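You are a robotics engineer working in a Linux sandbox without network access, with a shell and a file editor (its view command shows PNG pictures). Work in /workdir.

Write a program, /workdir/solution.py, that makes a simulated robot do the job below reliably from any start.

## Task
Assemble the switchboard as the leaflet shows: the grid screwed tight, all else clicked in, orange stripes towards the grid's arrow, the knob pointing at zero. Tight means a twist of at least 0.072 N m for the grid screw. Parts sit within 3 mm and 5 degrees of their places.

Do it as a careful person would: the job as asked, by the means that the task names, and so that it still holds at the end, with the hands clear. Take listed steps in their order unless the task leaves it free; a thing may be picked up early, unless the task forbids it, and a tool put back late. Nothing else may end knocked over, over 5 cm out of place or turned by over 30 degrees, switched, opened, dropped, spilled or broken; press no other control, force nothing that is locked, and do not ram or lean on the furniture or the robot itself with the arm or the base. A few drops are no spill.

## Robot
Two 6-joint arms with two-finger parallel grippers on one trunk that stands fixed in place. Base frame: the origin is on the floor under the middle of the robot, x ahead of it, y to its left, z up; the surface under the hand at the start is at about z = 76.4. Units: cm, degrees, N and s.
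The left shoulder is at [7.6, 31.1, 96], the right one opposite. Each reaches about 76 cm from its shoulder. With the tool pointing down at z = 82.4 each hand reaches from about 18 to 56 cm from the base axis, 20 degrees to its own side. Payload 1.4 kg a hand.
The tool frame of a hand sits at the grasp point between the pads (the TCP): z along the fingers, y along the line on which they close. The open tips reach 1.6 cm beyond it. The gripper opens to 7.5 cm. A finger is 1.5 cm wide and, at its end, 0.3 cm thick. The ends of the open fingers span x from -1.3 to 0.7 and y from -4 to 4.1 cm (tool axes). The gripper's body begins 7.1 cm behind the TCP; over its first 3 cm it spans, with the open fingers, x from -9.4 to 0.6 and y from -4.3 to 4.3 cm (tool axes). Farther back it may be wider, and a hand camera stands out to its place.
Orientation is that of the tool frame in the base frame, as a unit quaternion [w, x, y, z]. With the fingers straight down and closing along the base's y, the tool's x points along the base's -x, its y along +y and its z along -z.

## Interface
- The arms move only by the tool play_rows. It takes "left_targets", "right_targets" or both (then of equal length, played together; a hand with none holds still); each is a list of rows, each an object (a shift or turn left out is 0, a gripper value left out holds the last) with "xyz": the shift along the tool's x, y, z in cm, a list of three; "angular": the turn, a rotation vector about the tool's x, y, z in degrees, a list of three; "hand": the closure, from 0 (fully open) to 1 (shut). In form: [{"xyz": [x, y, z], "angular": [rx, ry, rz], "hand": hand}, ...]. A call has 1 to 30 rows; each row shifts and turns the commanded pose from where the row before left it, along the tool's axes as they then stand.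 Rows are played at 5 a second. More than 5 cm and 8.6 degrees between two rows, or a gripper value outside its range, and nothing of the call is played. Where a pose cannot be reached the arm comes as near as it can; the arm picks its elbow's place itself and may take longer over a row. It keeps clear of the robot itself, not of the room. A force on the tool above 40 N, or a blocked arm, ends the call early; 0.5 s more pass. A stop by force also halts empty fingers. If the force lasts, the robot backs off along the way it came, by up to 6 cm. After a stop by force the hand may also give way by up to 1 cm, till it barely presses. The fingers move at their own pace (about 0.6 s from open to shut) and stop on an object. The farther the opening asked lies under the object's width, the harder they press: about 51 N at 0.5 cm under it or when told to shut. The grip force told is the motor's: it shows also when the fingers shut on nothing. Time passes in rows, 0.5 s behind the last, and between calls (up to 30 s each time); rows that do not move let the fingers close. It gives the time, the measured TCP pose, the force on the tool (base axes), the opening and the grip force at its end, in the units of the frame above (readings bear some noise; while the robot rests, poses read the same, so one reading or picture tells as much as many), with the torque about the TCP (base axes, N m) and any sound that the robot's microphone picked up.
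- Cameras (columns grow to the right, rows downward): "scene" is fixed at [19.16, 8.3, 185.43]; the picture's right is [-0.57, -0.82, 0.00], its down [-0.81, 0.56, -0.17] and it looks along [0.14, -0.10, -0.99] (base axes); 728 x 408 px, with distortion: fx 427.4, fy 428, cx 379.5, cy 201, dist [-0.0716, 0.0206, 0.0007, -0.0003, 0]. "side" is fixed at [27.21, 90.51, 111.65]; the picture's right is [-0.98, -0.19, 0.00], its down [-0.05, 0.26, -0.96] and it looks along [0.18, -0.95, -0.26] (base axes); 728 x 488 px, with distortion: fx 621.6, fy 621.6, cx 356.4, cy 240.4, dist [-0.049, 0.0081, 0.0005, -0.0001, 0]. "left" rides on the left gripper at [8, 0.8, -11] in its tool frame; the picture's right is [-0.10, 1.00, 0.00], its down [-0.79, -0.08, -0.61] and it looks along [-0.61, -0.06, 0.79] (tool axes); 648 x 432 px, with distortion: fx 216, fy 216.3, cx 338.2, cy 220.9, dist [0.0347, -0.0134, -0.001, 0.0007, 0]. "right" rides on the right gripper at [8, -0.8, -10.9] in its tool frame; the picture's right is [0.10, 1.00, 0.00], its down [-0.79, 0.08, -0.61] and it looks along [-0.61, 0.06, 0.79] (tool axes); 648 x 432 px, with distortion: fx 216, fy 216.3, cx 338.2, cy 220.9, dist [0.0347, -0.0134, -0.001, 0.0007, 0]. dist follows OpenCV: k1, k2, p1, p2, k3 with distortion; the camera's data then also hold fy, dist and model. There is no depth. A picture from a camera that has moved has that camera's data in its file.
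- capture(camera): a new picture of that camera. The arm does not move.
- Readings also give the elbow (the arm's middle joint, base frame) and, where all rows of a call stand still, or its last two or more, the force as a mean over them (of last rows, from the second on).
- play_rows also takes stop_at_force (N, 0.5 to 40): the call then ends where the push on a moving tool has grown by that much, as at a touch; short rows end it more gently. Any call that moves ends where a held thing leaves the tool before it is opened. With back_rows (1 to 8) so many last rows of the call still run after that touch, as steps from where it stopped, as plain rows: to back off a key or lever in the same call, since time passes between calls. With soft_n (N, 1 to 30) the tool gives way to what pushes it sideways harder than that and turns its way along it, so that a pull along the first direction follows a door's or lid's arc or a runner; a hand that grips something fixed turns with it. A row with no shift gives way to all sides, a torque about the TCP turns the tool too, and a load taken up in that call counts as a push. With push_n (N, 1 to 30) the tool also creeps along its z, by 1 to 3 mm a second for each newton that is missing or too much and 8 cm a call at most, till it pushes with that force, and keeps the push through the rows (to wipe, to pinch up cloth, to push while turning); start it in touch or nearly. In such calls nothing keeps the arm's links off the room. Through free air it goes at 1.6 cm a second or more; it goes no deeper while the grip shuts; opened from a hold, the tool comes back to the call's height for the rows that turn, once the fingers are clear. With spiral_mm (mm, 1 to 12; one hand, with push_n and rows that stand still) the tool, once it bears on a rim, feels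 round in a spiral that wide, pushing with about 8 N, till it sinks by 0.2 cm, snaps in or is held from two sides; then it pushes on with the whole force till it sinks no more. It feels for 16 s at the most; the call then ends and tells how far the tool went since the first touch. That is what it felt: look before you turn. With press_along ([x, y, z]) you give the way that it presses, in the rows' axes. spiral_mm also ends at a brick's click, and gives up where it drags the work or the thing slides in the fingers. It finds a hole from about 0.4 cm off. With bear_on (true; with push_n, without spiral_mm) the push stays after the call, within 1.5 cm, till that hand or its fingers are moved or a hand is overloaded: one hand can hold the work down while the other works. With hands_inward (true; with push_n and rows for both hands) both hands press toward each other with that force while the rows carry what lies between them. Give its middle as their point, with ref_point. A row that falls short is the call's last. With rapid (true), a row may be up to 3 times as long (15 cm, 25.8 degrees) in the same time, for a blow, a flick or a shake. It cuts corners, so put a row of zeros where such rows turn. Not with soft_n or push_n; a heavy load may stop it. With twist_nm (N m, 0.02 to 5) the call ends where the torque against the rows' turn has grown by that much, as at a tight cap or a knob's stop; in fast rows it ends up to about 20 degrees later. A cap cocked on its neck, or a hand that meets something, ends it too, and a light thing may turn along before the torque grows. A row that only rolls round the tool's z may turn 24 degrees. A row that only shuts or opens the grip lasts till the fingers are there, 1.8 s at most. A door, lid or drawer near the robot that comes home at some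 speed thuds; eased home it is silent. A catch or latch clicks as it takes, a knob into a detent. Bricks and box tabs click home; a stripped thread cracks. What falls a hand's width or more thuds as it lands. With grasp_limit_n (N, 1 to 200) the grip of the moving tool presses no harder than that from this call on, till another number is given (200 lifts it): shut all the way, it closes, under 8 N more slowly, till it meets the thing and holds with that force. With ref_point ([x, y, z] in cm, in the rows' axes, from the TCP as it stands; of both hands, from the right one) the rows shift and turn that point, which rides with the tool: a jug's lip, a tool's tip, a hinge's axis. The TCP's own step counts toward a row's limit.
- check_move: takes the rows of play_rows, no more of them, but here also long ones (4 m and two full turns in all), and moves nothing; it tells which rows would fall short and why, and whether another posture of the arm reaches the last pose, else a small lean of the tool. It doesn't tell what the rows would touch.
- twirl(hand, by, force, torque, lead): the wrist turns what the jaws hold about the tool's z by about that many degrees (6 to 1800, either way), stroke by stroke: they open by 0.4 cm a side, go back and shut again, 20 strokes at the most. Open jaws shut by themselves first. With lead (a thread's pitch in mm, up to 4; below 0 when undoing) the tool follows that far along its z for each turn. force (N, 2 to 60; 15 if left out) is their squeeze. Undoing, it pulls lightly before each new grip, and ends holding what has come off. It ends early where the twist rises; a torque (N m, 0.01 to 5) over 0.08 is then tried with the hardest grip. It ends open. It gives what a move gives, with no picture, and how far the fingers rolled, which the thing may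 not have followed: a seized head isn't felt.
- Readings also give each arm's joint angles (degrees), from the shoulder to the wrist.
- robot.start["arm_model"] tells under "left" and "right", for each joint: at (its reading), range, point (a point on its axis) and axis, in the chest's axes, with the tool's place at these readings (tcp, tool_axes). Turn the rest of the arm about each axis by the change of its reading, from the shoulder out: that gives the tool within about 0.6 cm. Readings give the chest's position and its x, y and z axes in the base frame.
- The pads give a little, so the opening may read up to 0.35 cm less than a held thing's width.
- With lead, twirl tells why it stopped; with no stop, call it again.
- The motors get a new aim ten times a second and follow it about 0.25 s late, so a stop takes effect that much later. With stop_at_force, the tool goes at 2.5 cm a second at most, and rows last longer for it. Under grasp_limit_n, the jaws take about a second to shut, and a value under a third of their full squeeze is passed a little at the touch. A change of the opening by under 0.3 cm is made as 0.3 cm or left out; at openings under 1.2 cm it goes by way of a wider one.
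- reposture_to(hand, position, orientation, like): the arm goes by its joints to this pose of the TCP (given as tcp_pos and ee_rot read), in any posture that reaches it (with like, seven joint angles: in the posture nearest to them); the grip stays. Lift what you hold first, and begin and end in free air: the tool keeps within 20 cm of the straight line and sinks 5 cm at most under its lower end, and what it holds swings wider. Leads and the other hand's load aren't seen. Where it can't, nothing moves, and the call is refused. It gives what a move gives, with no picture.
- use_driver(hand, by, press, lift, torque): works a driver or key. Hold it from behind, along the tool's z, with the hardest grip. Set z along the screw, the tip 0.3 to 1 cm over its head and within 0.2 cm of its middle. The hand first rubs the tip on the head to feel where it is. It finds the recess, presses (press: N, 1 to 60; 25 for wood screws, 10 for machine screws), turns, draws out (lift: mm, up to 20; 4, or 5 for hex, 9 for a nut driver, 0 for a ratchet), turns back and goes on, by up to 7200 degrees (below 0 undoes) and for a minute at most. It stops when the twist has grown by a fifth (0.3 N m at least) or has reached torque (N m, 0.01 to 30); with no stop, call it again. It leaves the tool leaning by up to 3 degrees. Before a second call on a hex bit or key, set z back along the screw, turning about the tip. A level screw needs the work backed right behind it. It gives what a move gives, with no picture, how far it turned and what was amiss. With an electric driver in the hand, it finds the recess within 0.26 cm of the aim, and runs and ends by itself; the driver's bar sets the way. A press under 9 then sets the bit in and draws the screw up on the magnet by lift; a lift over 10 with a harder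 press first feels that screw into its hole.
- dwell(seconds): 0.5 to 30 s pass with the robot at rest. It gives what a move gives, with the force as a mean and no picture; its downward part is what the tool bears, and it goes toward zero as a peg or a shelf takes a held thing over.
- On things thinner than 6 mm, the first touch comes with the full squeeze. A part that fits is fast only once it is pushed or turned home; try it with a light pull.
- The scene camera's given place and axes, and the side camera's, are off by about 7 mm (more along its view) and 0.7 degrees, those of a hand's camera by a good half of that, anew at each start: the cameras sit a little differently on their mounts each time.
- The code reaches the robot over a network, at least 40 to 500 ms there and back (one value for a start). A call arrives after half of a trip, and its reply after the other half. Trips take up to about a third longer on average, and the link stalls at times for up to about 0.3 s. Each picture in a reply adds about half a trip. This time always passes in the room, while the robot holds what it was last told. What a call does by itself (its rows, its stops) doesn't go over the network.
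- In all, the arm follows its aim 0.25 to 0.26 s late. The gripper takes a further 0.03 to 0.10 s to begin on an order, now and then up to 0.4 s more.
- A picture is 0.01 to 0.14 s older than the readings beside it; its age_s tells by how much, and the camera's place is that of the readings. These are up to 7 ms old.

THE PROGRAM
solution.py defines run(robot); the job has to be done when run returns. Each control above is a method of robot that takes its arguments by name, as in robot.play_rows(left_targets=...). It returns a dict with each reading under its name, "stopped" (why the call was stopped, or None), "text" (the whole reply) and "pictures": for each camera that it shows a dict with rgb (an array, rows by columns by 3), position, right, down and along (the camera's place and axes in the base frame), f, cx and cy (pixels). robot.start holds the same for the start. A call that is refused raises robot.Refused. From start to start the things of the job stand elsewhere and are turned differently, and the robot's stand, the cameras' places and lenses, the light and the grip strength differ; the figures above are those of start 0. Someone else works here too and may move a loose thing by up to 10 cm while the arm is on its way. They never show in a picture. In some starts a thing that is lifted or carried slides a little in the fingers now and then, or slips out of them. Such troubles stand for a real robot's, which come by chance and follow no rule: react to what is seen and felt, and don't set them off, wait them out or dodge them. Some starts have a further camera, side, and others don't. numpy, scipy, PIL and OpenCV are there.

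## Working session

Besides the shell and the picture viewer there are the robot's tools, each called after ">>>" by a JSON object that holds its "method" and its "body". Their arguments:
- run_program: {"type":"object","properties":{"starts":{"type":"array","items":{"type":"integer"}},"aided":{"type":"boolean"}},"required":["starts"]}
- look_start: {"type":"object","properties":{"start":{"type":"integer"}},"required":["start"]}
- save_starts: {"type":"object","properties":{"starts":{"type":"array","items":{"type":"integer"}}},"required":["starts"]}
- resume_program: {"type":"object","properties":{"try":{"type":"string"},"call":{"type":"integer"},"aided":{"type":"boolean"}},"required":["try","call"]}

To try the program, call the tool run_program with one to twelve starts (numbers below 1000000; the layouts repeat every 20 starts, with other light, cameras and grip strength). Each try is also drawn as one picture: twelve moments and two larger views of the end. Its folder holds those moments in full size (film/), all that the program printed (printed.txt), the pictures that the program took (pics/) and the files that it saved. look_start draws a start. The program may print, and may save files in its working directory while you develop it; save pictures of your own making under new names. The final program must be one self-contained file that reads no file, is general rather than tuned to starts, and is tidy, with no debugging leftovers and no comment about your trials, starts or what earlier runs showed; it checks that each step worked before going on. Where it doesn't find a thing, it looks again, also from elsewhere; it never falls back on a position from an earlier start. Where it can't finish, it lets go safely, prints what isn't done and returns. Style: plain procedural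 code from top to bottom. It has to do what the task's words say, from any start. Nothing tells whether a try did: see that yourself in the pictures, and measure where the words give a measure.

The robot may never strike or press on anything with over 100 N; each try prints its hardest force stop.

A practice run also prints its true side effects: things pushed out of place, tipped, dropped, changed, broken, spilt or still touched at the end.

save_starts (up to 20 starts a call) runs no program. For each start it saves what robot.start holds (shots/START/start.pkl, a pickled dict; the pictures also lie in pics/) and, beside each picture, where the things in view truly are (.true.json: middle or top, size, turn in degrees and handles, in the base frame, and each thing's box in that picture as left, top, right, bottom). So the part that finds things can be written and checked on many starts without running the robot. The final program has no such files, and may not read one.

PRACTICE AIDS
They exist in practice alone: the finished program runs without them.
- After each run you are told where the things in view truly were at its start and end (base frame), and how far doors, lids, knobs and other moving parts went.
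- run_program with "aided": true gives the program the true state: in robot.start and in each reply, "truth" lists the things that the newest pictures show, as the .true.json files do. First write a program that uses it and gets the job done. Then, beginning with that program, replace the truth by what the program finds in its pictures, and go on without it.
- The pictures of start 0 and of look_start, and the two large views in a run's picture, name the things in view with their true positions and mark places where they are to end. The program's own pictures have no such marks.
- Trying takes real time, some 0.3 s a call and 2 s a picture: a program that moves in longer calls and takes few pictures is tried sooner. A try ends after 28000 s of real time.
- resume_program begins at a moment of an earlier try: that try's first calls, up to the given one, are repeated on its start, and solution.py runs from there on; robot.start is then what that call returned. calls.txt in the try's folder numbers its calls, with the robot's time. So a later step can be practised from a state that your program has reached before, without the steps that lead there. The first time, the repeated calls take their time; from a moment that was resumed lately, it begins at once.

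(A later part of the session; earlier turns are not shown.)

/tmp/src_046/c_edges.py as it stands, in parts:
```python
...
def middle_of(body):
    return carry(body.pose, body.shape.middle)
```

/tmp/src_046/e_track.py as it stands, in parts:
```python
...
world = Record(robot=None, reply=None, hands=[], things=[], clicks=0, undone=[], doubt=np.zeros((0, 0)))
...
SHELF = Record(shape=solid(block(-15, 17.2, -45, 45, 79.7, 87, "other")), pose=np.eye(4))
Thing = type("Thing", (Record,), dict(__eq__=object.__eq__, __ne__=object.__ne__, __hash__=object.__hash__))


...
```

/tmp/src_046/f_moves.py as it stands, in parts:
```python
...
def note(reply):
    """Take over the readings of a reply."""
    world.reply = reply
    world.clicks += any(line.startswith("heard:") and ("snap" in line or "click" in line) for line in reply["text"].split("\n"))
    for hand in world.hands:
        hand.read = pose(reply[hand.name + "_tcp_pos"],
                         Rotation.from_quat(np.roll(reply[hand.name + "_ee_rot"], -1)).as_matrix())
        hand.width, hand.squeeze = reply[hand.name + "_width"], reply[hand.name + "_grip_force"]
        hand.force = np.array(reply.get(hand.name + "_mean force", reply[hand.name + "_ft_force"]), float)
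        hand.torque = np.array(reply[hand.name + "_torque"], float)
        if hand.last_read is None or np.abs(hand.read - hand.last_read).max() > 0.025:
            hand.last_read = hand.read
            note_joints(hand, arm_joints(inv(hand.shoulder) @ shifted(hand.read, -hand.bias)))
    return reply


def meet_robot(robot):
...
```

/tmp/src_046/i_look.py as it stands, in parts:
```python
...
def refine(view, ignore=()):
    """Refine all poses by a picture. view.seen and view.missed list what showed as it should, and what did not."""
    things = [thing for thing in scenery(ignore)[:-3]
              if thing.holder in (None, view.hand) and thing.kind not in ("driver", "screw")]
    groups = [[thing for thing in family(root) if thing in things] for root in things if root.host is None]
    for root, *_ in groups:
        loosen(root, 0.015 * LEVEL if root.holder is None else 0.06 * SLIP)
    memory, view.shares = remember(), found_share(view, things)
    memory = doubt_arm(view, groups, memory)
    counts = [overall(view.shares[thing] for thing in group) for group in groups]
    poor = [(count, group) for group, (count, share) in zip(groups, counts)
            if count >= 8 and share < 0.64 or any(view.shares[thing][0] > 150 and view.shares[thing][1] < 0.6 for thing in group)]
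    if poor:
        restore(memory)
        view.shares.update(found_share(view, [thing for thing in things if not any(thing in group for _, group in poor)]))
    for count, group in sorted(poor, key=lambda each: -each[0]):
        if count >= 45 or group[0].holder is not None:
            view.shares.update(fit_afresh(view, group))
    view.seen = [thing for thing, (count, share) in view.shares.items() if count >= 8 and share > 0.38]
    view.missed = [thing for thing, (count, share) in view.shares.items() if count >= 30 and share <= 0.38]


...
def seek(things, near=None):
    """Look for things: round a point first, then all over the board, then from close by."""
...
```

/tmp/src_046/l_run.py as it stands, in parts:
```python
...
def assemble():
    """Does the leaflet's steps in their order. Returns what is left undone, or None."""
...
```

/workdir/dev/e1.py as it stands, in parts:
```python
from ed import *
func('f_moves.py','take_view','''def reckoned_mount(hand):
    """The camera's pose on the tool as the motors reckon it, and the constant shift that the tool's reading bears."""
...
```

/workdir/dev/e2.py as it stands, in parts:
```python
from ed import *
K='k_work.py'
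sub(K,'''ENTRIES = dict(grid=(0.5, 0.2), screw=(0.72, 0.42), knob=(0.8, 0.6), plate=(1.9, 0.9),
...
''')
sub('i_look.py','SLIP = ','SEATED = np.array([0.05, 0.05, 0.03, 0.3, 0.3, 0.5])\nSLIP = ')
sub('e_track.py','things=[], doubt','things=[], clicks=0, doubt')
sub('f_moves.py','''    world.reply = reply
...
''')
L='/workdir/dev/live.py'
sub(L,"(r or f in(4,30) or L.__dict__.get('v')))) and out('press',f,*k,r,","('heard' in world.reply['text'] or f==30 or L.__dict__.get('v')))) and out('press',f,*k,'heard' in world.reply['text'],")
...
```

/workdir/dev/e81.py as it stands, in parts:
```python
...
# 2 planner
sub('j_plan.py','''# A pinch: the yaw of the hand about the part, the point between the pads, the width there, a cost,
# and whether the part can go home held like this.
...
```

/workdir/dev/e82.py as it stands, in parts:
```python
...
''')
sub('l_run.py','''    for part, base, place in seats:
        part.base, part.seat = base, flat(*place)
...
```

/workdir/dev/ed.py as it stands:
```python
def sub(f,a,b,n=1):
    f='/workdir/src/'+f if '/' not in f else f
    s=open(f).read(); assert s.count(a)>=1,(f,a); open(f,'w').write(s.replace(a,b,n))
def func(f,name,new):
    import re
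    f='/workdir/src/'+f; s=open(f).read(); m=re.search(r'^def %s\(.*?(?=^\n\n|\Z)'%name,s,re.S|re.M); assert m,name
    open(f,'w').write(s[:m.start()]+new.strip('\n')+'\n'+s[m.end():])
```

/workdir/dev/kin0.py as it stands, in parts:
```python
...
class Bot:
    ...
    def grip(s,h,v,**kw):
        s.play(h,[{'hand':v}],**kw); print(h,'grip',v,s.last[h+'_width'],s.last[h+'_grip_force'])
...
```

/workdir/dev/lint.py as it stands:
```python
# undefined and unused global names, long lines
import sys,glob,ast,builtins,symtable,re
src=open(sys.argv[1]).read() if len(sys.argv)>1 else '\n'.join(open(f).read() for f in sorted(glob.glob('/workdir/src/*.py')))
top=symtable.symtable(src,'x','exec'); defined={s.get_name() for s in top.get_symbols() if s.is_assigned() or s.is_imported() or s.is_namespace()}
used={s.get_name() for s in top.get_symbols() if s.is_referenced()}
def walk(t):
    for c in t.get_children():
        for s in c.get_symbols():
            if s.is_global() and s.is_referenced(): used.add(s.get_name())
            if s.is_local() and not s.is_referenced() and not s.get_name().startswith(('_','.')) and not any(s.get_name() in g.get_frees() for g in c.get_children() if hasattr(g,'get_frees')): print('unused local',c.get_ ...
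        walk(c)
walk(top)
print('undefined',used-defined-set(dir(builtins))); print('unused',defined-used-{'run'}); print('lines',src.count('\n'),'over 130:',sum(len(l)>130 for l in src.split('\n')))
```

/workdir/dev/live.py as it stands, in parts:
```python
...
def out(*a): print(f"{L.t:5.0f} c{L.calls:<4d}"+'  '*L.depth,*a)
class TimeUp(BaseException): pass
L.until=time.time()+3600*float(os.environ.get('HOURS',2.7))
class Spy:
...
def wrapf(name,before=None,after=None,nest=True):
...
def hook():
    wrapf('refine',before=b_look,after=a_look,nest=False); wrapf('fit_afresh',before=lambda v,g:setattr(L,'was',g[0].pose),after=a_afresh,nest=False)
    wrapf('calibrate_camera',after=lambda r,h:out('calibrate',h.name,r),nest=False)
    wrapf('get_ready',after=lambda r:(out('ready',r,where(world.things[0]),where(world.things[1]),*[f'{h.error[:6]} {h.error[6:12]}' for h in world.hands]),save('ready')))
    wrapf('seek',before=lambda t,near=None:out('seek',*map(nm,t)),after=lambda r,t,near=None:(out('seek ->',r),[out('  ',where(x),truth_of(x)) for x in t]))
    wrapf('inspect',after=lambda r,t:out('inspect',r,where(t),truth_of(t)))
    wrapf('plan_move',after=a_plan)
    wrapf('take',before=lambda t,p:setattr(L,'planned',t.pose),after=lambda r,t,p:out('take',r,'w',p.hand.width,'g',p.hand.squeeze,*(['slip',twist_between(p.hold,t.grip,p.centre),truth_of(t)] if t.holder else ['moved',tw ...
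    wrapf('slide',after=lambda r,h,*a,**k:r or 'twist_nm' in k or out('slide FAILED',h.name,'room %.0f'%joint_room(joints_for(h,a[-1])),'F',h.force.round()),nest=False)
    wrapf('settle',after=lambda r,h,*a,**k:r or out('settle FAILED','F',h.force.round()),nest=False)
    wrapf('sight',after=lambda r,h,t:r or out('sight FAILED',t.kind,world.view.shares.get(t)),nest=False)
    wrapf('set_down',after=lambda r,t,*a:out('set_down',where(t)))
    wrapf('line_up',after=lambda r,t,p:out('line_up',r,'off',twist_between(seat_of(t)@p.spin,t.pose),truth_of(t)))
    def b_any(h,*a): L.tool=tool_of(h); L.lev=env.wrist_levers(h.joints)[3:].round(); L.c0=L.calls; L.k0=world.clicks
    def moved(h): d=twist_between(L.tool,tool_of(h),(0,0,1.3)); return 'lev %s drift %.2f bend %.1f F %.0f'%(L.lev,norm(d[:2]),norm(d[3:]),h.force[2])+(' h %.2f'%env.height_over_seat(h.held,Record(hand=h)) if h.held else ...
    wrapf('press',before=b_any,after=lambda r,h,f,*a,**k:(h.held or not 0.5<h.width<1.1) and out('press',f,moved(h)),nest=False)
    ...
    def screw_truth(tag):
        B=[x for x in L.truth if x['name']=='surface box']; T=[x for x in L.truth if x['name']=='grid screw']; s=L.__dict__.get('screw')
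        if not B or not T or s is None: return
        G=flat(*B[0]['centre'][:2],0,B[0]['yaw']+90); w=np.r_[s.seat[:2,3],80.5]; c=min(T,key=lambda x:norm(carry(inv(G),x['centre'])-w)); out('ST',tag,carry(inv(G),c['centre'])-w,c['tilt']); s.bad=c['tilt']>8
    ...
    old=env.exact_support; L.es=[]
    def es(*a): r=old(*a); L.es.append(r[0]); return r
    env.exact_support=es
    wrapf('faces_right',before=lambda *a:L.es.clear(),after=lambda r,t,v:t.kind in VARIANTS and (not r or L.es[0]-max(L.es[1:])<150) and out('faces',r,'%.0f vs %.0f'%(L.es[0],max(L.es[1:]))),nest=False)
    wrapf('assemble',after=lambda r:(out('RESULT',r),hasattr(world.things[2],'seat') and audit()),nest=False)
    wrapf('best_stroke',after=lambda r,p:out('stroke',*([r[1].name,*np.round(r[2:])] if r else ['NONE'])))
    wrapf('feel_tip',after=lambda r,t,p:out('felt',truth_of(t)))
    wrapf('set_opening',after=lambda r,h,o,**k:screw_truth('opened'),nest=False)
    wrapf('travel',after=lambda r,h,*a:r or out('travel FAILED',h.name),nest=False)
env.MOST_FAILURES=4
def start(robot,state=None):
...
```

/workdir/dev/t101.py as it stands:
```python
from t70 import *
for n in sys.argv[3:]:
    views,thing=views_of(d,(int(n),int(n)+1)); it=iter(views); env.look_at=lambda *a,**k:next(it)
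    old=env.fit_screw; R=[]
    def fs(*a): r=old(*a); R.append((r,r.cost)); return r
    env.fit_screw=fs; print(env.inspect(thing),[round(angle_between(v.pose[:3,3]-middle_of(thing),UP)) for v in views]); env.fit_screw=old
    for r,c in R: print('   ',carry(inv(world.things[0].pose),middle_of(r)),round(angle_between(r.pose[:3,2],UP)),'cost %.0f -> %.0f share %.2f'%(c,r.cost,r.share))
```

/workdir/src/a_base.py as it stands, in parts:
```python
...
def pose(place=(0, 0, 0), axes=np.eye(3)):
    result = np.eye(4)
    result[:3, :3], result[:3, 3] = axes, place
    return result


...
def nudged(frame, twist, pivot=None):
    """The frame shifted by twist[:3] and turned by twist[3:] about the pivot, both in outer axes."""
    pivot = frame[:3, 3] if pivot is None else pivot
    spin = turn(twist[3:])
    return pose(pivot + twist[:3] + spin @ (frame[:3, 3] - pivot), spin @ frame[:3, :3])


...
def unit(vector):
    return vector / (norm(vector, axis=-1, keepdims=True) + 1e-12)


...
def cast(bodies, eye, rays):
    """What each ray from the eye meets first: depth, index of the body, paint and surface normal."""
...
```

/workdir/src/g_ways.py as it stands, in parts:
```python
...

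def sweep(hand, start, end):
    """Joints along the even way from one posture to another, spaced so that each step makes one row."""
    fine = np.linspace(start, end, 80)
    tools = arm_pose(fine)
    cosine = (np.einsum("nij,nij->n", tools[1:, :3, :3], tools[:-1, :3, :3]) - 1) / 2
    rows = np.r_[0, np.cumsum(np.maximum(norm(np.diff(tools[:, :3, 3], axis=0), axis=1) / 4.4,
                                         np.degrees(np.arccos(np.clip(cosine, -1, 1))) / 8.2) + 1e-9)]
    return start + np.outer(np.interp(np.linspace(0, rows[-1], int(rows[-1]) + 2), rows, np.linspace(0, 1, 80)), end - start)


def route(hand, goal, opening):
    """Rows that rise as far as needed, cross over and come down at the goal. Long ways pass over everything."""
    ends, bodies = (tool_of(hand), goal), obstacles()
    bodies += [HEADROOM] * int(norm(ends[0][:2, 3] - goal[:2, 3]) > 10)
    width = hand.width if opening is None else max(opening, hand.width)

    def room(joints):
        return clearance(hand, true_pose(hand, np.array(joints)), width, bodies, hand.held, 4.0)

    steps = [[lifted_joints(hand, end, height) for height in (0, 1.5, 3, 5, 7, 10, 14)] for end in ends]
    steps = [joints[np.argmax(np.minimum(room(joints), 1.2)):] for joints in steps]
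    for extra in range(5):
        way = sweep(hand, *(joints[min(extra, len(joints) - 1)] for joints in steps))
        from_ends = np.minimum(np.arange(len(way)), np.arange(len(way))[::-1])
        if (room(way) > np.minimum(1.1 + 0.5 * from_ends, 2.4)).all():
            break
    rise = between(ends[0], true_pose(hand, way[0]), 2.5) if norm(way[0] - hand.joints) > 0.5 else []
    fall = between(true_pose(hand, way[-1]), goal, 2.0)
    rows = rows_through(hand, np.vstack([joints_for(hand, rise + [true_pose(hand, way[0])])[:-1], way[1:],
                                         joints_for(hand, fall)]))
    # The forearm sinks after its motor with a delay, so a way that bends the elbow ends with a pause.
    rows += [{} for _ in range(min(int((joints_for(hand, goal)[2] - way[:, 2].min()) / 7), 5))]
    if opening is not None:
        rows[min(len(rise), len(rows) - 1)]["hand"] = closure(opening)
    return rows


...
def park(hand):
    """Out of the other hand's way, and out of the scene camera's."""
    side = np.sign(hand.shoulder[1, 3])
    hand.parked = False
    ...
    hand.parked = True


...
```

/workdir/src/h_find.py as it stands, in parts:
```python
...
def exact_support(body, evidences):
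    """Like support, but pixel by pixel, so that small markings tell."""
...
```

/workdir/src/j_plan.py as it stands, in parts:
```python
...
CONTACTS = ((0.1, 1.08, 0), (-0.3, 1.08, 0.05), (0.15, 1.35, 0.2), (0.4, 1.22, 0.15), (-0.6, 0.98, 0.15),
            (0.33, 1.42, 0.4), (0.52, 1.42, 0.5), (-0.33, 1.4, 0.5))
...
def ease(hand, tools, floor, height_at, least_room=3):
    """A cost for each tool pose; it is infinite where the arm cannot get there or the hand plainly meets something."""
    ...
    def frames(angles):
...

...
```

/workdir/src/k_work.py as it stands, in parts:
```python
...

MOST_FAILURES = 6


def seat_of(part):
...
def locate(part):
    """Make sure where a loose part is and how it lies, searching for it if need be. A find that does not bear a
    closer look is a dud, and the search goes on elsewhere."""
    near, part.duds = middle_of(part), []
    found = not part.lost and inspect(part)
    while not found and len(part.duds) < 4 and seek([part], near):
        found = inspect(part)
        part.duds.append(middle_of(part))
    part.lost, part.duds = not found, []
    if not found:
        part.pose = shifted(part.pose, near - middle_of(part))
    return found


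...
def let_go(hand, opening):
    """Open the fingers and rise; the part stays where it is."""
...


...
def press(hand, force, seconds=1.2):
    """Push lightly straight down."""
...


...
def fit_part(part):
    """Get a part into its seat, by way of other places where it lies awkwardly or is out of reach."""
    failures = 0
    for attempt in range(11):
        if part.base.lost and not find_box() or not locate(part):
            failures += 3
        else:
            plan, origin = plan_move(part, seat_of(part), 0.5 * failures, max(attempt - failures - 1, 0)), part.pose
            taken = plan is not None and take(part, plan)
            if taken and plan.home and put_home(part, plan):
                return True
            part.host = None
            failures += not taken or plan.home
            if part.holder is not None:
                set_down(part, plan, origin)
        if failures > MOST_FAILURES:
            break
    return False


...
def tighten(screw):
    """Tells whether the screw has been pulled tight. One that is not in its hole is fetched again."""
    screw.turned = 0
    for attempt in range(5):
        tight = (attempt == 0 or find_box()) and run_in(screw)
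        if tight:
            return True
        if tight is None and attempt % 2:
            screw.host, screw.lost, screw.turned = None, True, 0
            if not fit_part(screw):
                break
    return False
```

```bash
cd /workdir; for d in runs/040_*; do echo $d $(grep -E "RESULT|TIME UP" $d/log.txt | tail -1 | cut -c1-40) $(tail -1 $d/log.txt | cut -c1-50); done; grep -E "FIT .* ->|TIGHTEN ->|ready" runs/040_start22/log.txt | cut -c1-60; cat dev/lint.py | head -40
```

```text
runs/040_start10 2255 c1316 TIME UP 2255 c1316 END cpu 240 pics 251
runs/040_start11 1807 c1003 RESULT None 1812 c1004 END cpu 252 pics 241
runs/040_start12 1512 c870 RESULT None 1519 c871 END cpu 186 pics 215
runs/040_start13 1222 c816 RESULT None 1229 c817 END cpu 157 pics 186
runs/040_start14 1450 c917 RESULT None 1457 c918 END cpu 134 pics 177
runs/040_start16 1185 c740 RESULT None 1191 c741 END cpu 161 pics 181
runs/040_start17 1590 c893 RESULT None 1596 c894 END cpu 152 pics 176
runs/040_start18 1745 c900 RESULT the plate does not sh 1751 c901 END cpu 160 pics 191
runs/040_start22 1504 c911 RESULT None 1510 c912 END cpu 156 pics 204
runs/040_start5 1728 c894 RESULT None 1735 c895 END cpu 160 pics 186
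runs/040_start6 1387 c957 RESULT None 1393 c958 END cpu 172 pics 211
runs/040_start7 2243 c1249 RESULT the plate does not sh 2250 c1250 END cpu 375 pics 284
   63 c40   ready True board[50.0, -12.0, 77.2] yaw 1 tilt 0
   63 c40   == state ready
  163 c85   FIT grid -> True cpu 35
  201 c113  FIT screw -> True cpu 42
  243 c146  FIT screw -> True cpu 49
  474 c257  TIGHTEN -> True box[44.6, -12.0, 79.2] yaw -0 ti
  712 c366  TIGHTEN -> True box[44.4, -11.7, 79.1] yaw -1 ti
  763 c404  FIT rocker -> True cpu 69
  819 c445  FIT rocker -> True cpu 73
  886 c490  FIT rocker -> True cpu 77
  984 c557  FIT rocker -> True cpu 85
 1065 c612  FIT fuse -> True cpu 96
 1230 c720  FIT indicator -> True cpu 116
 1302 c769  FIT socket -> True cpu 125
 1349 c803  FIT regulator -> True cpu 130
 1404 c839  FIT knob -> True cpu 136
 1502 c909  FIT plate -> True cpu 156
cat: dev/lint.py: No such file or directory
```

```bash
cd /workdir; ls -lt dev | head -24; ls dev | wc -l; ls dev | tr '\n' ' '; ls; cat scr | head -5; cat odd | head
```

```text
total 448
-rw-r--r-- 1 agent agent   529 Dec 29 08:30 t101.py
-rw-r--r-- 1 agent agent   777 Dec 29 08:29 t100.py
-rw-r--r-- 1 agent agent   387 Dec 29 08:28 t99.py
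-rw-r--r-- 1 agent agent  1106 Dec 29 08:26 t98.py
-rw-r--r-- 1 agent agent   357 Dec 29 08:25 t97.py
drwxr-xr-x 2 agent agent  4096 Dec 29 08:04 __pycache__
-rw-r--r-- 1 agent agent   497 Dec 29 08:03 t96.py
-rw-r--r-- 1 agent agent  1086 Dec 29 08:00 t64.py
-rw-r--r-- 1 agent agent 12862 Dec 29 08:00 live.py
-rw-r--r-- 1 agent agent  2093 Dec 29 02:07 t23.py
-rw-r--r-- 1 agent agent 11560 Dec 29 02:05 e82.py
-rw-r--r-- 1 agent agent  6324 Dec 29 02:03 e81.py
-rw-r--r-- 1 agent agent   668 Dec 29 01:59 t80.py
-rw-r--r-- 1 agent agent  1394 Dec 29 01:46 t75.py
-rw-r--r-- 1 agent agent   656 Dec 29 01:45 t74.py
-rwxr-xr-x 1 agent agent   377 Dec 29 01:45 nxt.sh
-rw-r--r-- 1 agent agent  1636 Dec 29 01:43 t73.py
-rw-r--r-- 1 agent agent  1177 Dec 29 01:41 t72.py
-rw-r--r-- 1 agent agent  1153 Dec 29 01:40 t71.py
-rw-r--r-- 1 agent agent   998 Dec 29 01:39 t70.py
-rw-r--r-- 1 agent agent   386 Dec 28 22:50 t68.py
-rw-r--r-- 1 agent agent   534 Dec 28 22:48 t67.py
-rw-r--r-- 1 agent agent   916 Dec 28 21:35 t66.py
103
__pycache__ armfit.py armfit2.py ba.py col.py crops.py ds.py e1.py e2.py e81.py e82.py ed.py env.py fake.py fing.py fing2.py ins.py ins2.py kin0.py leaf.py live.py nxt.sh ov.py pk.py pz.py rect.py rect2.py scr.py sheet.py st.py t1.py t10.py t100.py t101.py t11.py t12.py t13.py t14.py t15.py t16.py t17.py t18.py t19.py t2.py t20.py t21.py t22.py t23.py t24.py t25.py t3.py t30.py t31.py t32.py t4.py t40.py t41.py t42.py t43.py t44.py t45.py t46.py t47.py t48.py t49.py t5.py t50.py t51.py t52.py t53.py t54.py t55.py t56.py t57.py t58.py t59.py t6.py t60.py t60b.py t61.py t62.py t63.py t64.py t65.py t66.py t67.py t68.py t7.py t70.py t71.py t72.py t73.py t74.py t75.py t8.py t80.py t9.py t96.py t97.py t98.py t99.py tl.py xp.py NOTES.md
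dev
fn
lg
odd
pics
runs
scr
sec
shots
solution.py
src
start0
tab.py
tab2.py
v
#!/usr/bin/env python3
import sys,glob,re
for d in sorted(glob.glob(f'/workdir/runs/{sys.argv[1]}_start{sys.argv[2] if len(sys.argv)>2 else "*"}')):
    o=[]; on=False
    for l in open(d+'/log.txt'):
#!/bin/bash
# odd RUN [start]: only the anomalies of a run's logs
for d in /workdir/runs/$1_start${2:-*}; do echo "== ${d##*/}"
grep -E 'False|NONE|None|said|FAILED|REFUSED|Error|File|RESULT|AUDIT|END|seek ->|faces' $d/log.txt | grep -v -E 'press [0-9]+ False|since the first touch|spiral_mm False|seek -> True|faces True|turned \(2.5, 45' | sed -E 's/ +/ /g; s/\[ /[/g; s/ \]/]/g; s/^ //' | cut -d' ' -f2- | cut -c1-${W:-150} | head -${N:-14}
done
```

```bash
cd /workdir/dev; cat > lint.py <<'E'
# lint.py FILE: undefined and unused names, long lines
import ast,sys,builtins,symtable
src=open(sys.argv[1]).read(); tree=ast.parse(src); top=symtable.symtable(src,'s','exec')
defined={s.get_name() for s in top.get_symbols() if s.is_assigned() or s.is_imported() or s.is_namespace()}
used={n.id for n in ast.walk(tree) if isinstance(n,ast.Name) and isinstance(n.ctx,ast.Load)}
def walk(t):
    for s in t.get_symbols():
        if s.is_global() and s.is_referenced() and s.get_name() not in defined and not hasattr(builtins,s.get_name()): print('UNDEFINED',s.get_name(),'in',t.get_name())
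    for c in t.get_children(): walk(c)
walk(top); print('unused:',sorted(defined-used-{'run'}))
for f in ast.walk(tree):
    if isinstance(f,ast.FunctionDef):
        N=[n for n in ast.walk(f) if isinstance(n,ast.Name)]; L={n.id for n in N if isinstance(n.ctx,ast.Load)}
        u=({n.id for n in N if isinstance(n.ctx,ast.Store)}|{a.arg for a in f.args.args})-L-{'_'}
        if u: print('unused local',f.name,u)
A={n.attr for n in ast.walk(tree) if isinstance(n,ast.Attribute) and isinstance(n.ctx,ast.Load)}
S={n.attr for n in ast.walk(tree) if isinstance(n,ast.Attribute) and isinstance(n.ctx,ast.Store)}|{k.arg for n in ast.walk(tree) if isinstance(n,ast.Call) and getattr(n.func,'id','') in('Record','Thing') for k in n.keywords}
print('fields never read:',sorted(S-A))
names=[n.name for n in tree.body if isinstance(n,ast.FunctionDef)]; print('twice:',{n for n in names if names.count(n)>1})
print('long lines:',[(i+1,len(l)) for i,l in enumerate(src.split('\n')) if len(l)>130])
E
cat > build.py <<'E'
import glob,sys
open(sys.argv[1] if len(sys.argv)>1 else '/workdir/final.py','w').write(''.join(open(f).read() for f in sorted(glob.glob('/workdir/src/*.py'))))
E
python3 - <<'E'
from ed import *
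s=open('/workdir/src/a_base.py').read()
open('/workdir/src/a_base.py','w').write('''"""Assembles the switchboard in the order of its leaflet.

The parts are found in the hand cameras' pictures by their colours and outlines. Each picture also refines how far
the arms are from where their motors say. Every part is taken, turned over by way of a free place if it lies
awkwardly, lowered into its seat and pressed till it clicks. The screws are turned with the fingertips till they resist.
"""
'''+s)
sub('e_track.py','''Thing = type("Thing", (Record,), dict(__eq__=object.__eq__, __ne__=object.__ne__, __hash__=object.__hash__))
''','''

class Thing(Record):
    """A record that equals only itself."""
    __eq__, __ne__, __hash__ = object.__eq__, object.__ne__, object.__hash__
''')
sub('k_work.py','''MOST_FAILURES = 6

''','''# How often a part may fail, and after how many seconds of the job nothing is tried again.
MOST_FAILURES, PATIENCE = 6, 3000


def out_of_time():
    return world.reply["time"] > PATIENCE

''')
sub('k_work.py','while not found and len(part.duds) < 4 and seek([part], near):','while not found and len(part.duds) < 4 and not out_of_time() and seek([part], near):')
sub('k_work.py','        if failures > MOST_FAILURES:','        if failures > MOST_FAILURES or failures and out_of_time():')
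func('l_run.py','run','''
def clear_hands():
    """Set down whatever is still held, and take both hands away from the work."""
    for hand in world.hands:
        if hand.held is not None:
            press(hand, 3, 6)
            let_go(hand, min(hand.held_width + 1.2, FULL_OPENING))
        if not hand.parked:
            park(hand)


def run(robot):
    meet_robot(robot)
    try:
        undone = assemble()
    except Exception as error:
        undone = "the step at hand and all after it (%r)" % error
    clear_hands()
    undone = world.undone + [undone] * bool(undone)
    print("Not done: " + "; ".join(undone) if undone else "The switchboard is assembled.")
''')
E
python3 build.py; python3 lint.py ../final.py; wc ../final.py
```

```text
unused: []
unused local sweep {'hand'}
fields never read: ['squeeze', 'torque']
twice: set()
long lines: [(1433, 132), (1441, 134), (1520, 131), (1618, 132), (2091, 132), (2093, 141)]
  2601  17460 135254 ../final.py
```

```bash
cd /workdir/dev; python3 - <<'E'
from ed import *
sub('g_ways.py','def sweep(hand, start, end):','def sweep(start, end):')
sub('g_ways.py','sweep(hand, *(joints','sweep(*(joints')
sub('f_moves.py','''        hand.width, hand.squeeze = reply[hand.name + "_width"], reply[hand.name + "_grip_force"]
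''','''        hand.width = reply[hand.name + "_width"]
''')
sub('f_moves.py','''        hand.torque = np.array(reply[hand.name + "_torque"], float)
''','')
sub('k_work.py','''        if tight is None and attempt % 2:''','''        if out_of_time():
            break
        if tight is None and attempt % 2:''')
sub('/workdir/dev/live.py',"'g',p.hand.squeeze,","'g',world.reply[p.hand.name+'_grip_force'],")
sub('/workdir/dev/live.py',"    wrapf('travel',","    wrapf('play',after=lambda r,h,rows,**k:k.get('grasp_limit_n')==3 and (out('soft',r,h.width,world.reply[h.name+'_grip_force'],h.force),screw_truth('soft')),nest=False)\n    wrapf('travel',")
sub('/workdir/dev/live.py',"env.MOST_FAILURES=4","env.MOST_FAILURES=5")
sub('/workdir/dev/live.py',"'HOURS',2.7","'HOURS',2.5")
E
python3 build.py; python3 - <<'E'
for i,l in enumerate(open('/workdir/final.py').read().split('\n')):
    if len(l)>128: print(i+1,l)
E
cat ../solution.py; cat ../scr
```

```text
1432     frames = [offer.pose] + [nudged(offer.pose, np.r_[0, 0, 0, 180 * offer.pose[:3, 0]], middle_of(offer))] * (offer.kind == "knob")
1440     best = max(variants, key=lambda variant: variant.total + 4 * variant.pose[2, 2] * np.sqrt(offer.covered) * (offer.kind == "knob"))
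1488                       * np.clip(0.5 + 2.5 * (tops - ends), 0, 1) - grey for k, (camera, rays, grey, ends) in enumerate(patches)])
1519         starts += [(states[index], (1, 1, 0.06, leeway, 50), 1 + leeway / 70, 2 if lowest else 0.85) for index in {0, other_level}]
1571     offers += [Record(kind=body.kind, shape=body.shape, pose=body.pose, covered=exact_support(body, near)[1]) for body in hunches]
1617             shown &= (unit(rays)[..., 2] < -0.4) & (cast(view.robot, view.pose[:3, 3], rays.reshape(-1, 3))[0] > 1).reshape(x.shape)
1698             if count >= 8 and share < 0.64 or any(view.shares[thing][0] > 150 and view.shares[thing][1] < 0.6 for thing in group)]
2090         picks = (ease(hand, tools, floor, heights, 1.5) + [grip.cost for grip in grips] + np.sqrt(abs(skew)) / 2 + 0.2 * hand.parked
2092                  + 4 * np.abs(tools[..., 2, 1]) + unease * random.random((len(level), len(grips) // len(CONTACTS))).repeat(len(CONTACTS), 1))
import sys; sys.path.insert(0,'/workdir/dev')
from live import *
def run(robot): some(robot,['grid','screw','screw'])
#!/usr/bin/env python3
import sys,glob,re
for d in sorted(glob.glob(f'/workdir/runs/{sys.argv[1]}_start{sys.argv[2] if len(sys.argv)>2 else "*"}')):
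    o=[]; on=False
    for l in open(d+'/log.txt'):
        l=re.sub(r'^ *\d+ c\d+ +','',l.rstrip()); l=re.sub(r'\[ +','[',re.sub(' +',' ',l)).replace(' ]',']')
        if l=='FIT screw': on=True
        if re.match('FIT (rocker|regul)',l): break
        if not on: continue
        for a,b in ((r'press 4 .* h (\S+)',r'p\1'),(r'line_up (.).*',r'LU\1'),(r'plan (.)\w+ (.)\w+ cost \S+ tilt (\d+) hold (\d+).*pad \[(\S+) .*',r'P\2-t\3-h\4-\5'),('plan NONE','NONE'),
            (r'ST (p|r)\w+ \[(\S+) (\S+) (\S+)\] (.*)',r'\1:\2,\3,\4/\5'),(r'FIT screw -> (.).*',r'=>\1 |'),('take False.*','takeX'),('inspect False.*','inspX'),(r'seek -> (.).*',r'seek\1'),('said.*left the tool.*','DROP'),(r'TIGHTEN -> (.).*',r'TI\1'),('Traceback.*','CRASH')):
            if re.match(a,l): o.append(re.sub(a,b,l)); break
    print('==',d.split('start')[-1]+':',' '.join(o)[:600])
```

```bash
cd /workdir/dev; python3 - <<'E'
from ed import *
sub('h_find.py','''    frames = [offer.pose] + [nudged(offer.pose, np.r_[0, 0, 0, 180 * offer.pose[:3, 0]], middle_of(offer))] * (offer.kind == "knob")
''','''    frames, knob = [offer.pose], offer.kind == "knob"
    if knob:
        frames.append(nudged(offer.pose, np.r_[0, 0, 0, 180 * offer.pose[:3, 0]], middle_of(offer)))
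''')
sub('h_find.py','''np.sqrt(offer.covered) * (offer.kind == "knob"))''','''np.sqrt(offer.covered) * knob)''')
sub('h_find.py',''' - grey for k, (camera, rays, grey, ends) in enumerate(patches)])''',''' - grey
                      for k, (camera, rays, grey, ends) in enumerate(patches)])''')
sub('h_find.py','''2 if lowest else 0.85) for index in {0, other_level}]''','''2 if lowest else 0.85)
                   for index in {0, other_level}]''')
sub('h_find.py','''covered=exact_support(body, near)[1]) for body in hunches]''','''covered=exact_support(body, near)[1])
               for body in hunches]''')
sub('i_look.py','''            shown &= (unit(rays)[..., 2] < -0.4) & (cast(view.robot, view.pose[:3, 3], rays.reshape(-1, 3))[0] > 1).reshape(x.shape)
''','''            unhidden = cast(view.robot, view.pose[:3, 3], rays.reshape(-1, 3))[0] > 1
            shown &= (unit(rays)[..., 2] < -0.4) & unhidden.reshape(x.shape)
''')
sub('i_look.py','''    poor = [(count, group) for group, (count, share) in zip(groups, counts)
            if count >= 8 and share < 0.64 or any(view.shares[thing][0] > 150 and view.shares[thing][1] < 0.6 for thing in group)]''',
'''    poor = [(count, group) for group, (count, share) in zip(groups, counts) if count >= 8 and share < 0.64
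            or any(view.shares[thing][0] > 150 and view.shares[thing][1] < 0.6 for thing in group)]''')
sub('j_plan.py','''        picks = (ease(hand, tools, floor, heights, 1.5) + [grip.cost for grip in grips] + np.sqrt(abs(skew)) / 2 + 0.2 * hand.parked
                 + [np.inf if skew and grip.width < 0.5 else 0 for grip in grips]
                 + 4 * np.abs(tools[..., 2, 1]) + unease * random.random((len(level), len(grips) // len(CONTACTS))).repeat(len(CONTACTS), 1))''',
'''        chance = random.random((len(level), len(grips) // len(CONTACTS))).repeat(len(CONTACTS), 1)
        picks = (ease(hand, tools, floor, heights, 1.5) + [np.inf if skew and grip.width < 0.5 else grip.cost for grip in grips]
                 + np.sqrt(abs(skew)) / 2 + 0.2 * hand.parked + 4 * np.abs(tools[..., 2, 1]) + unease * chance)''')
sub('/workdir/scr',"ST (p|r)","ST (p|r|s)")
E
python3 build.py; python3 lint.py ../final.py; python3 t96.py; python3 t101.py 046 132 37 | head -1
```

```text
unused: []
fields never read: []
twice: set()
long lines: []
[45.3 -4.6 77.3] [61.5 -6.1 77.7] [ 0.3  -0.93  0.22]
left False 9.2 49.12025213779526 [0.52 0.   1.42] [0.  0.  3.5] 1.7000000000000002
 rest [32.57  9.   77.63] [-0.49 -0.85  0.21] 77.2997772693634
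left False 6.5 2.0000000032817074 [ 0.4  -0.    1.22] [0.  0.  3.5] 1.7000000000000002
 rest [32.57 15.   77.63] [-0.49 -0.85  0.21] 77.2997772693634
right True 3.3 46.00000000011065 [0.33 0.   1.42] [0.  0.  3.5] 2.4000000000000004
True [5, 27]
```

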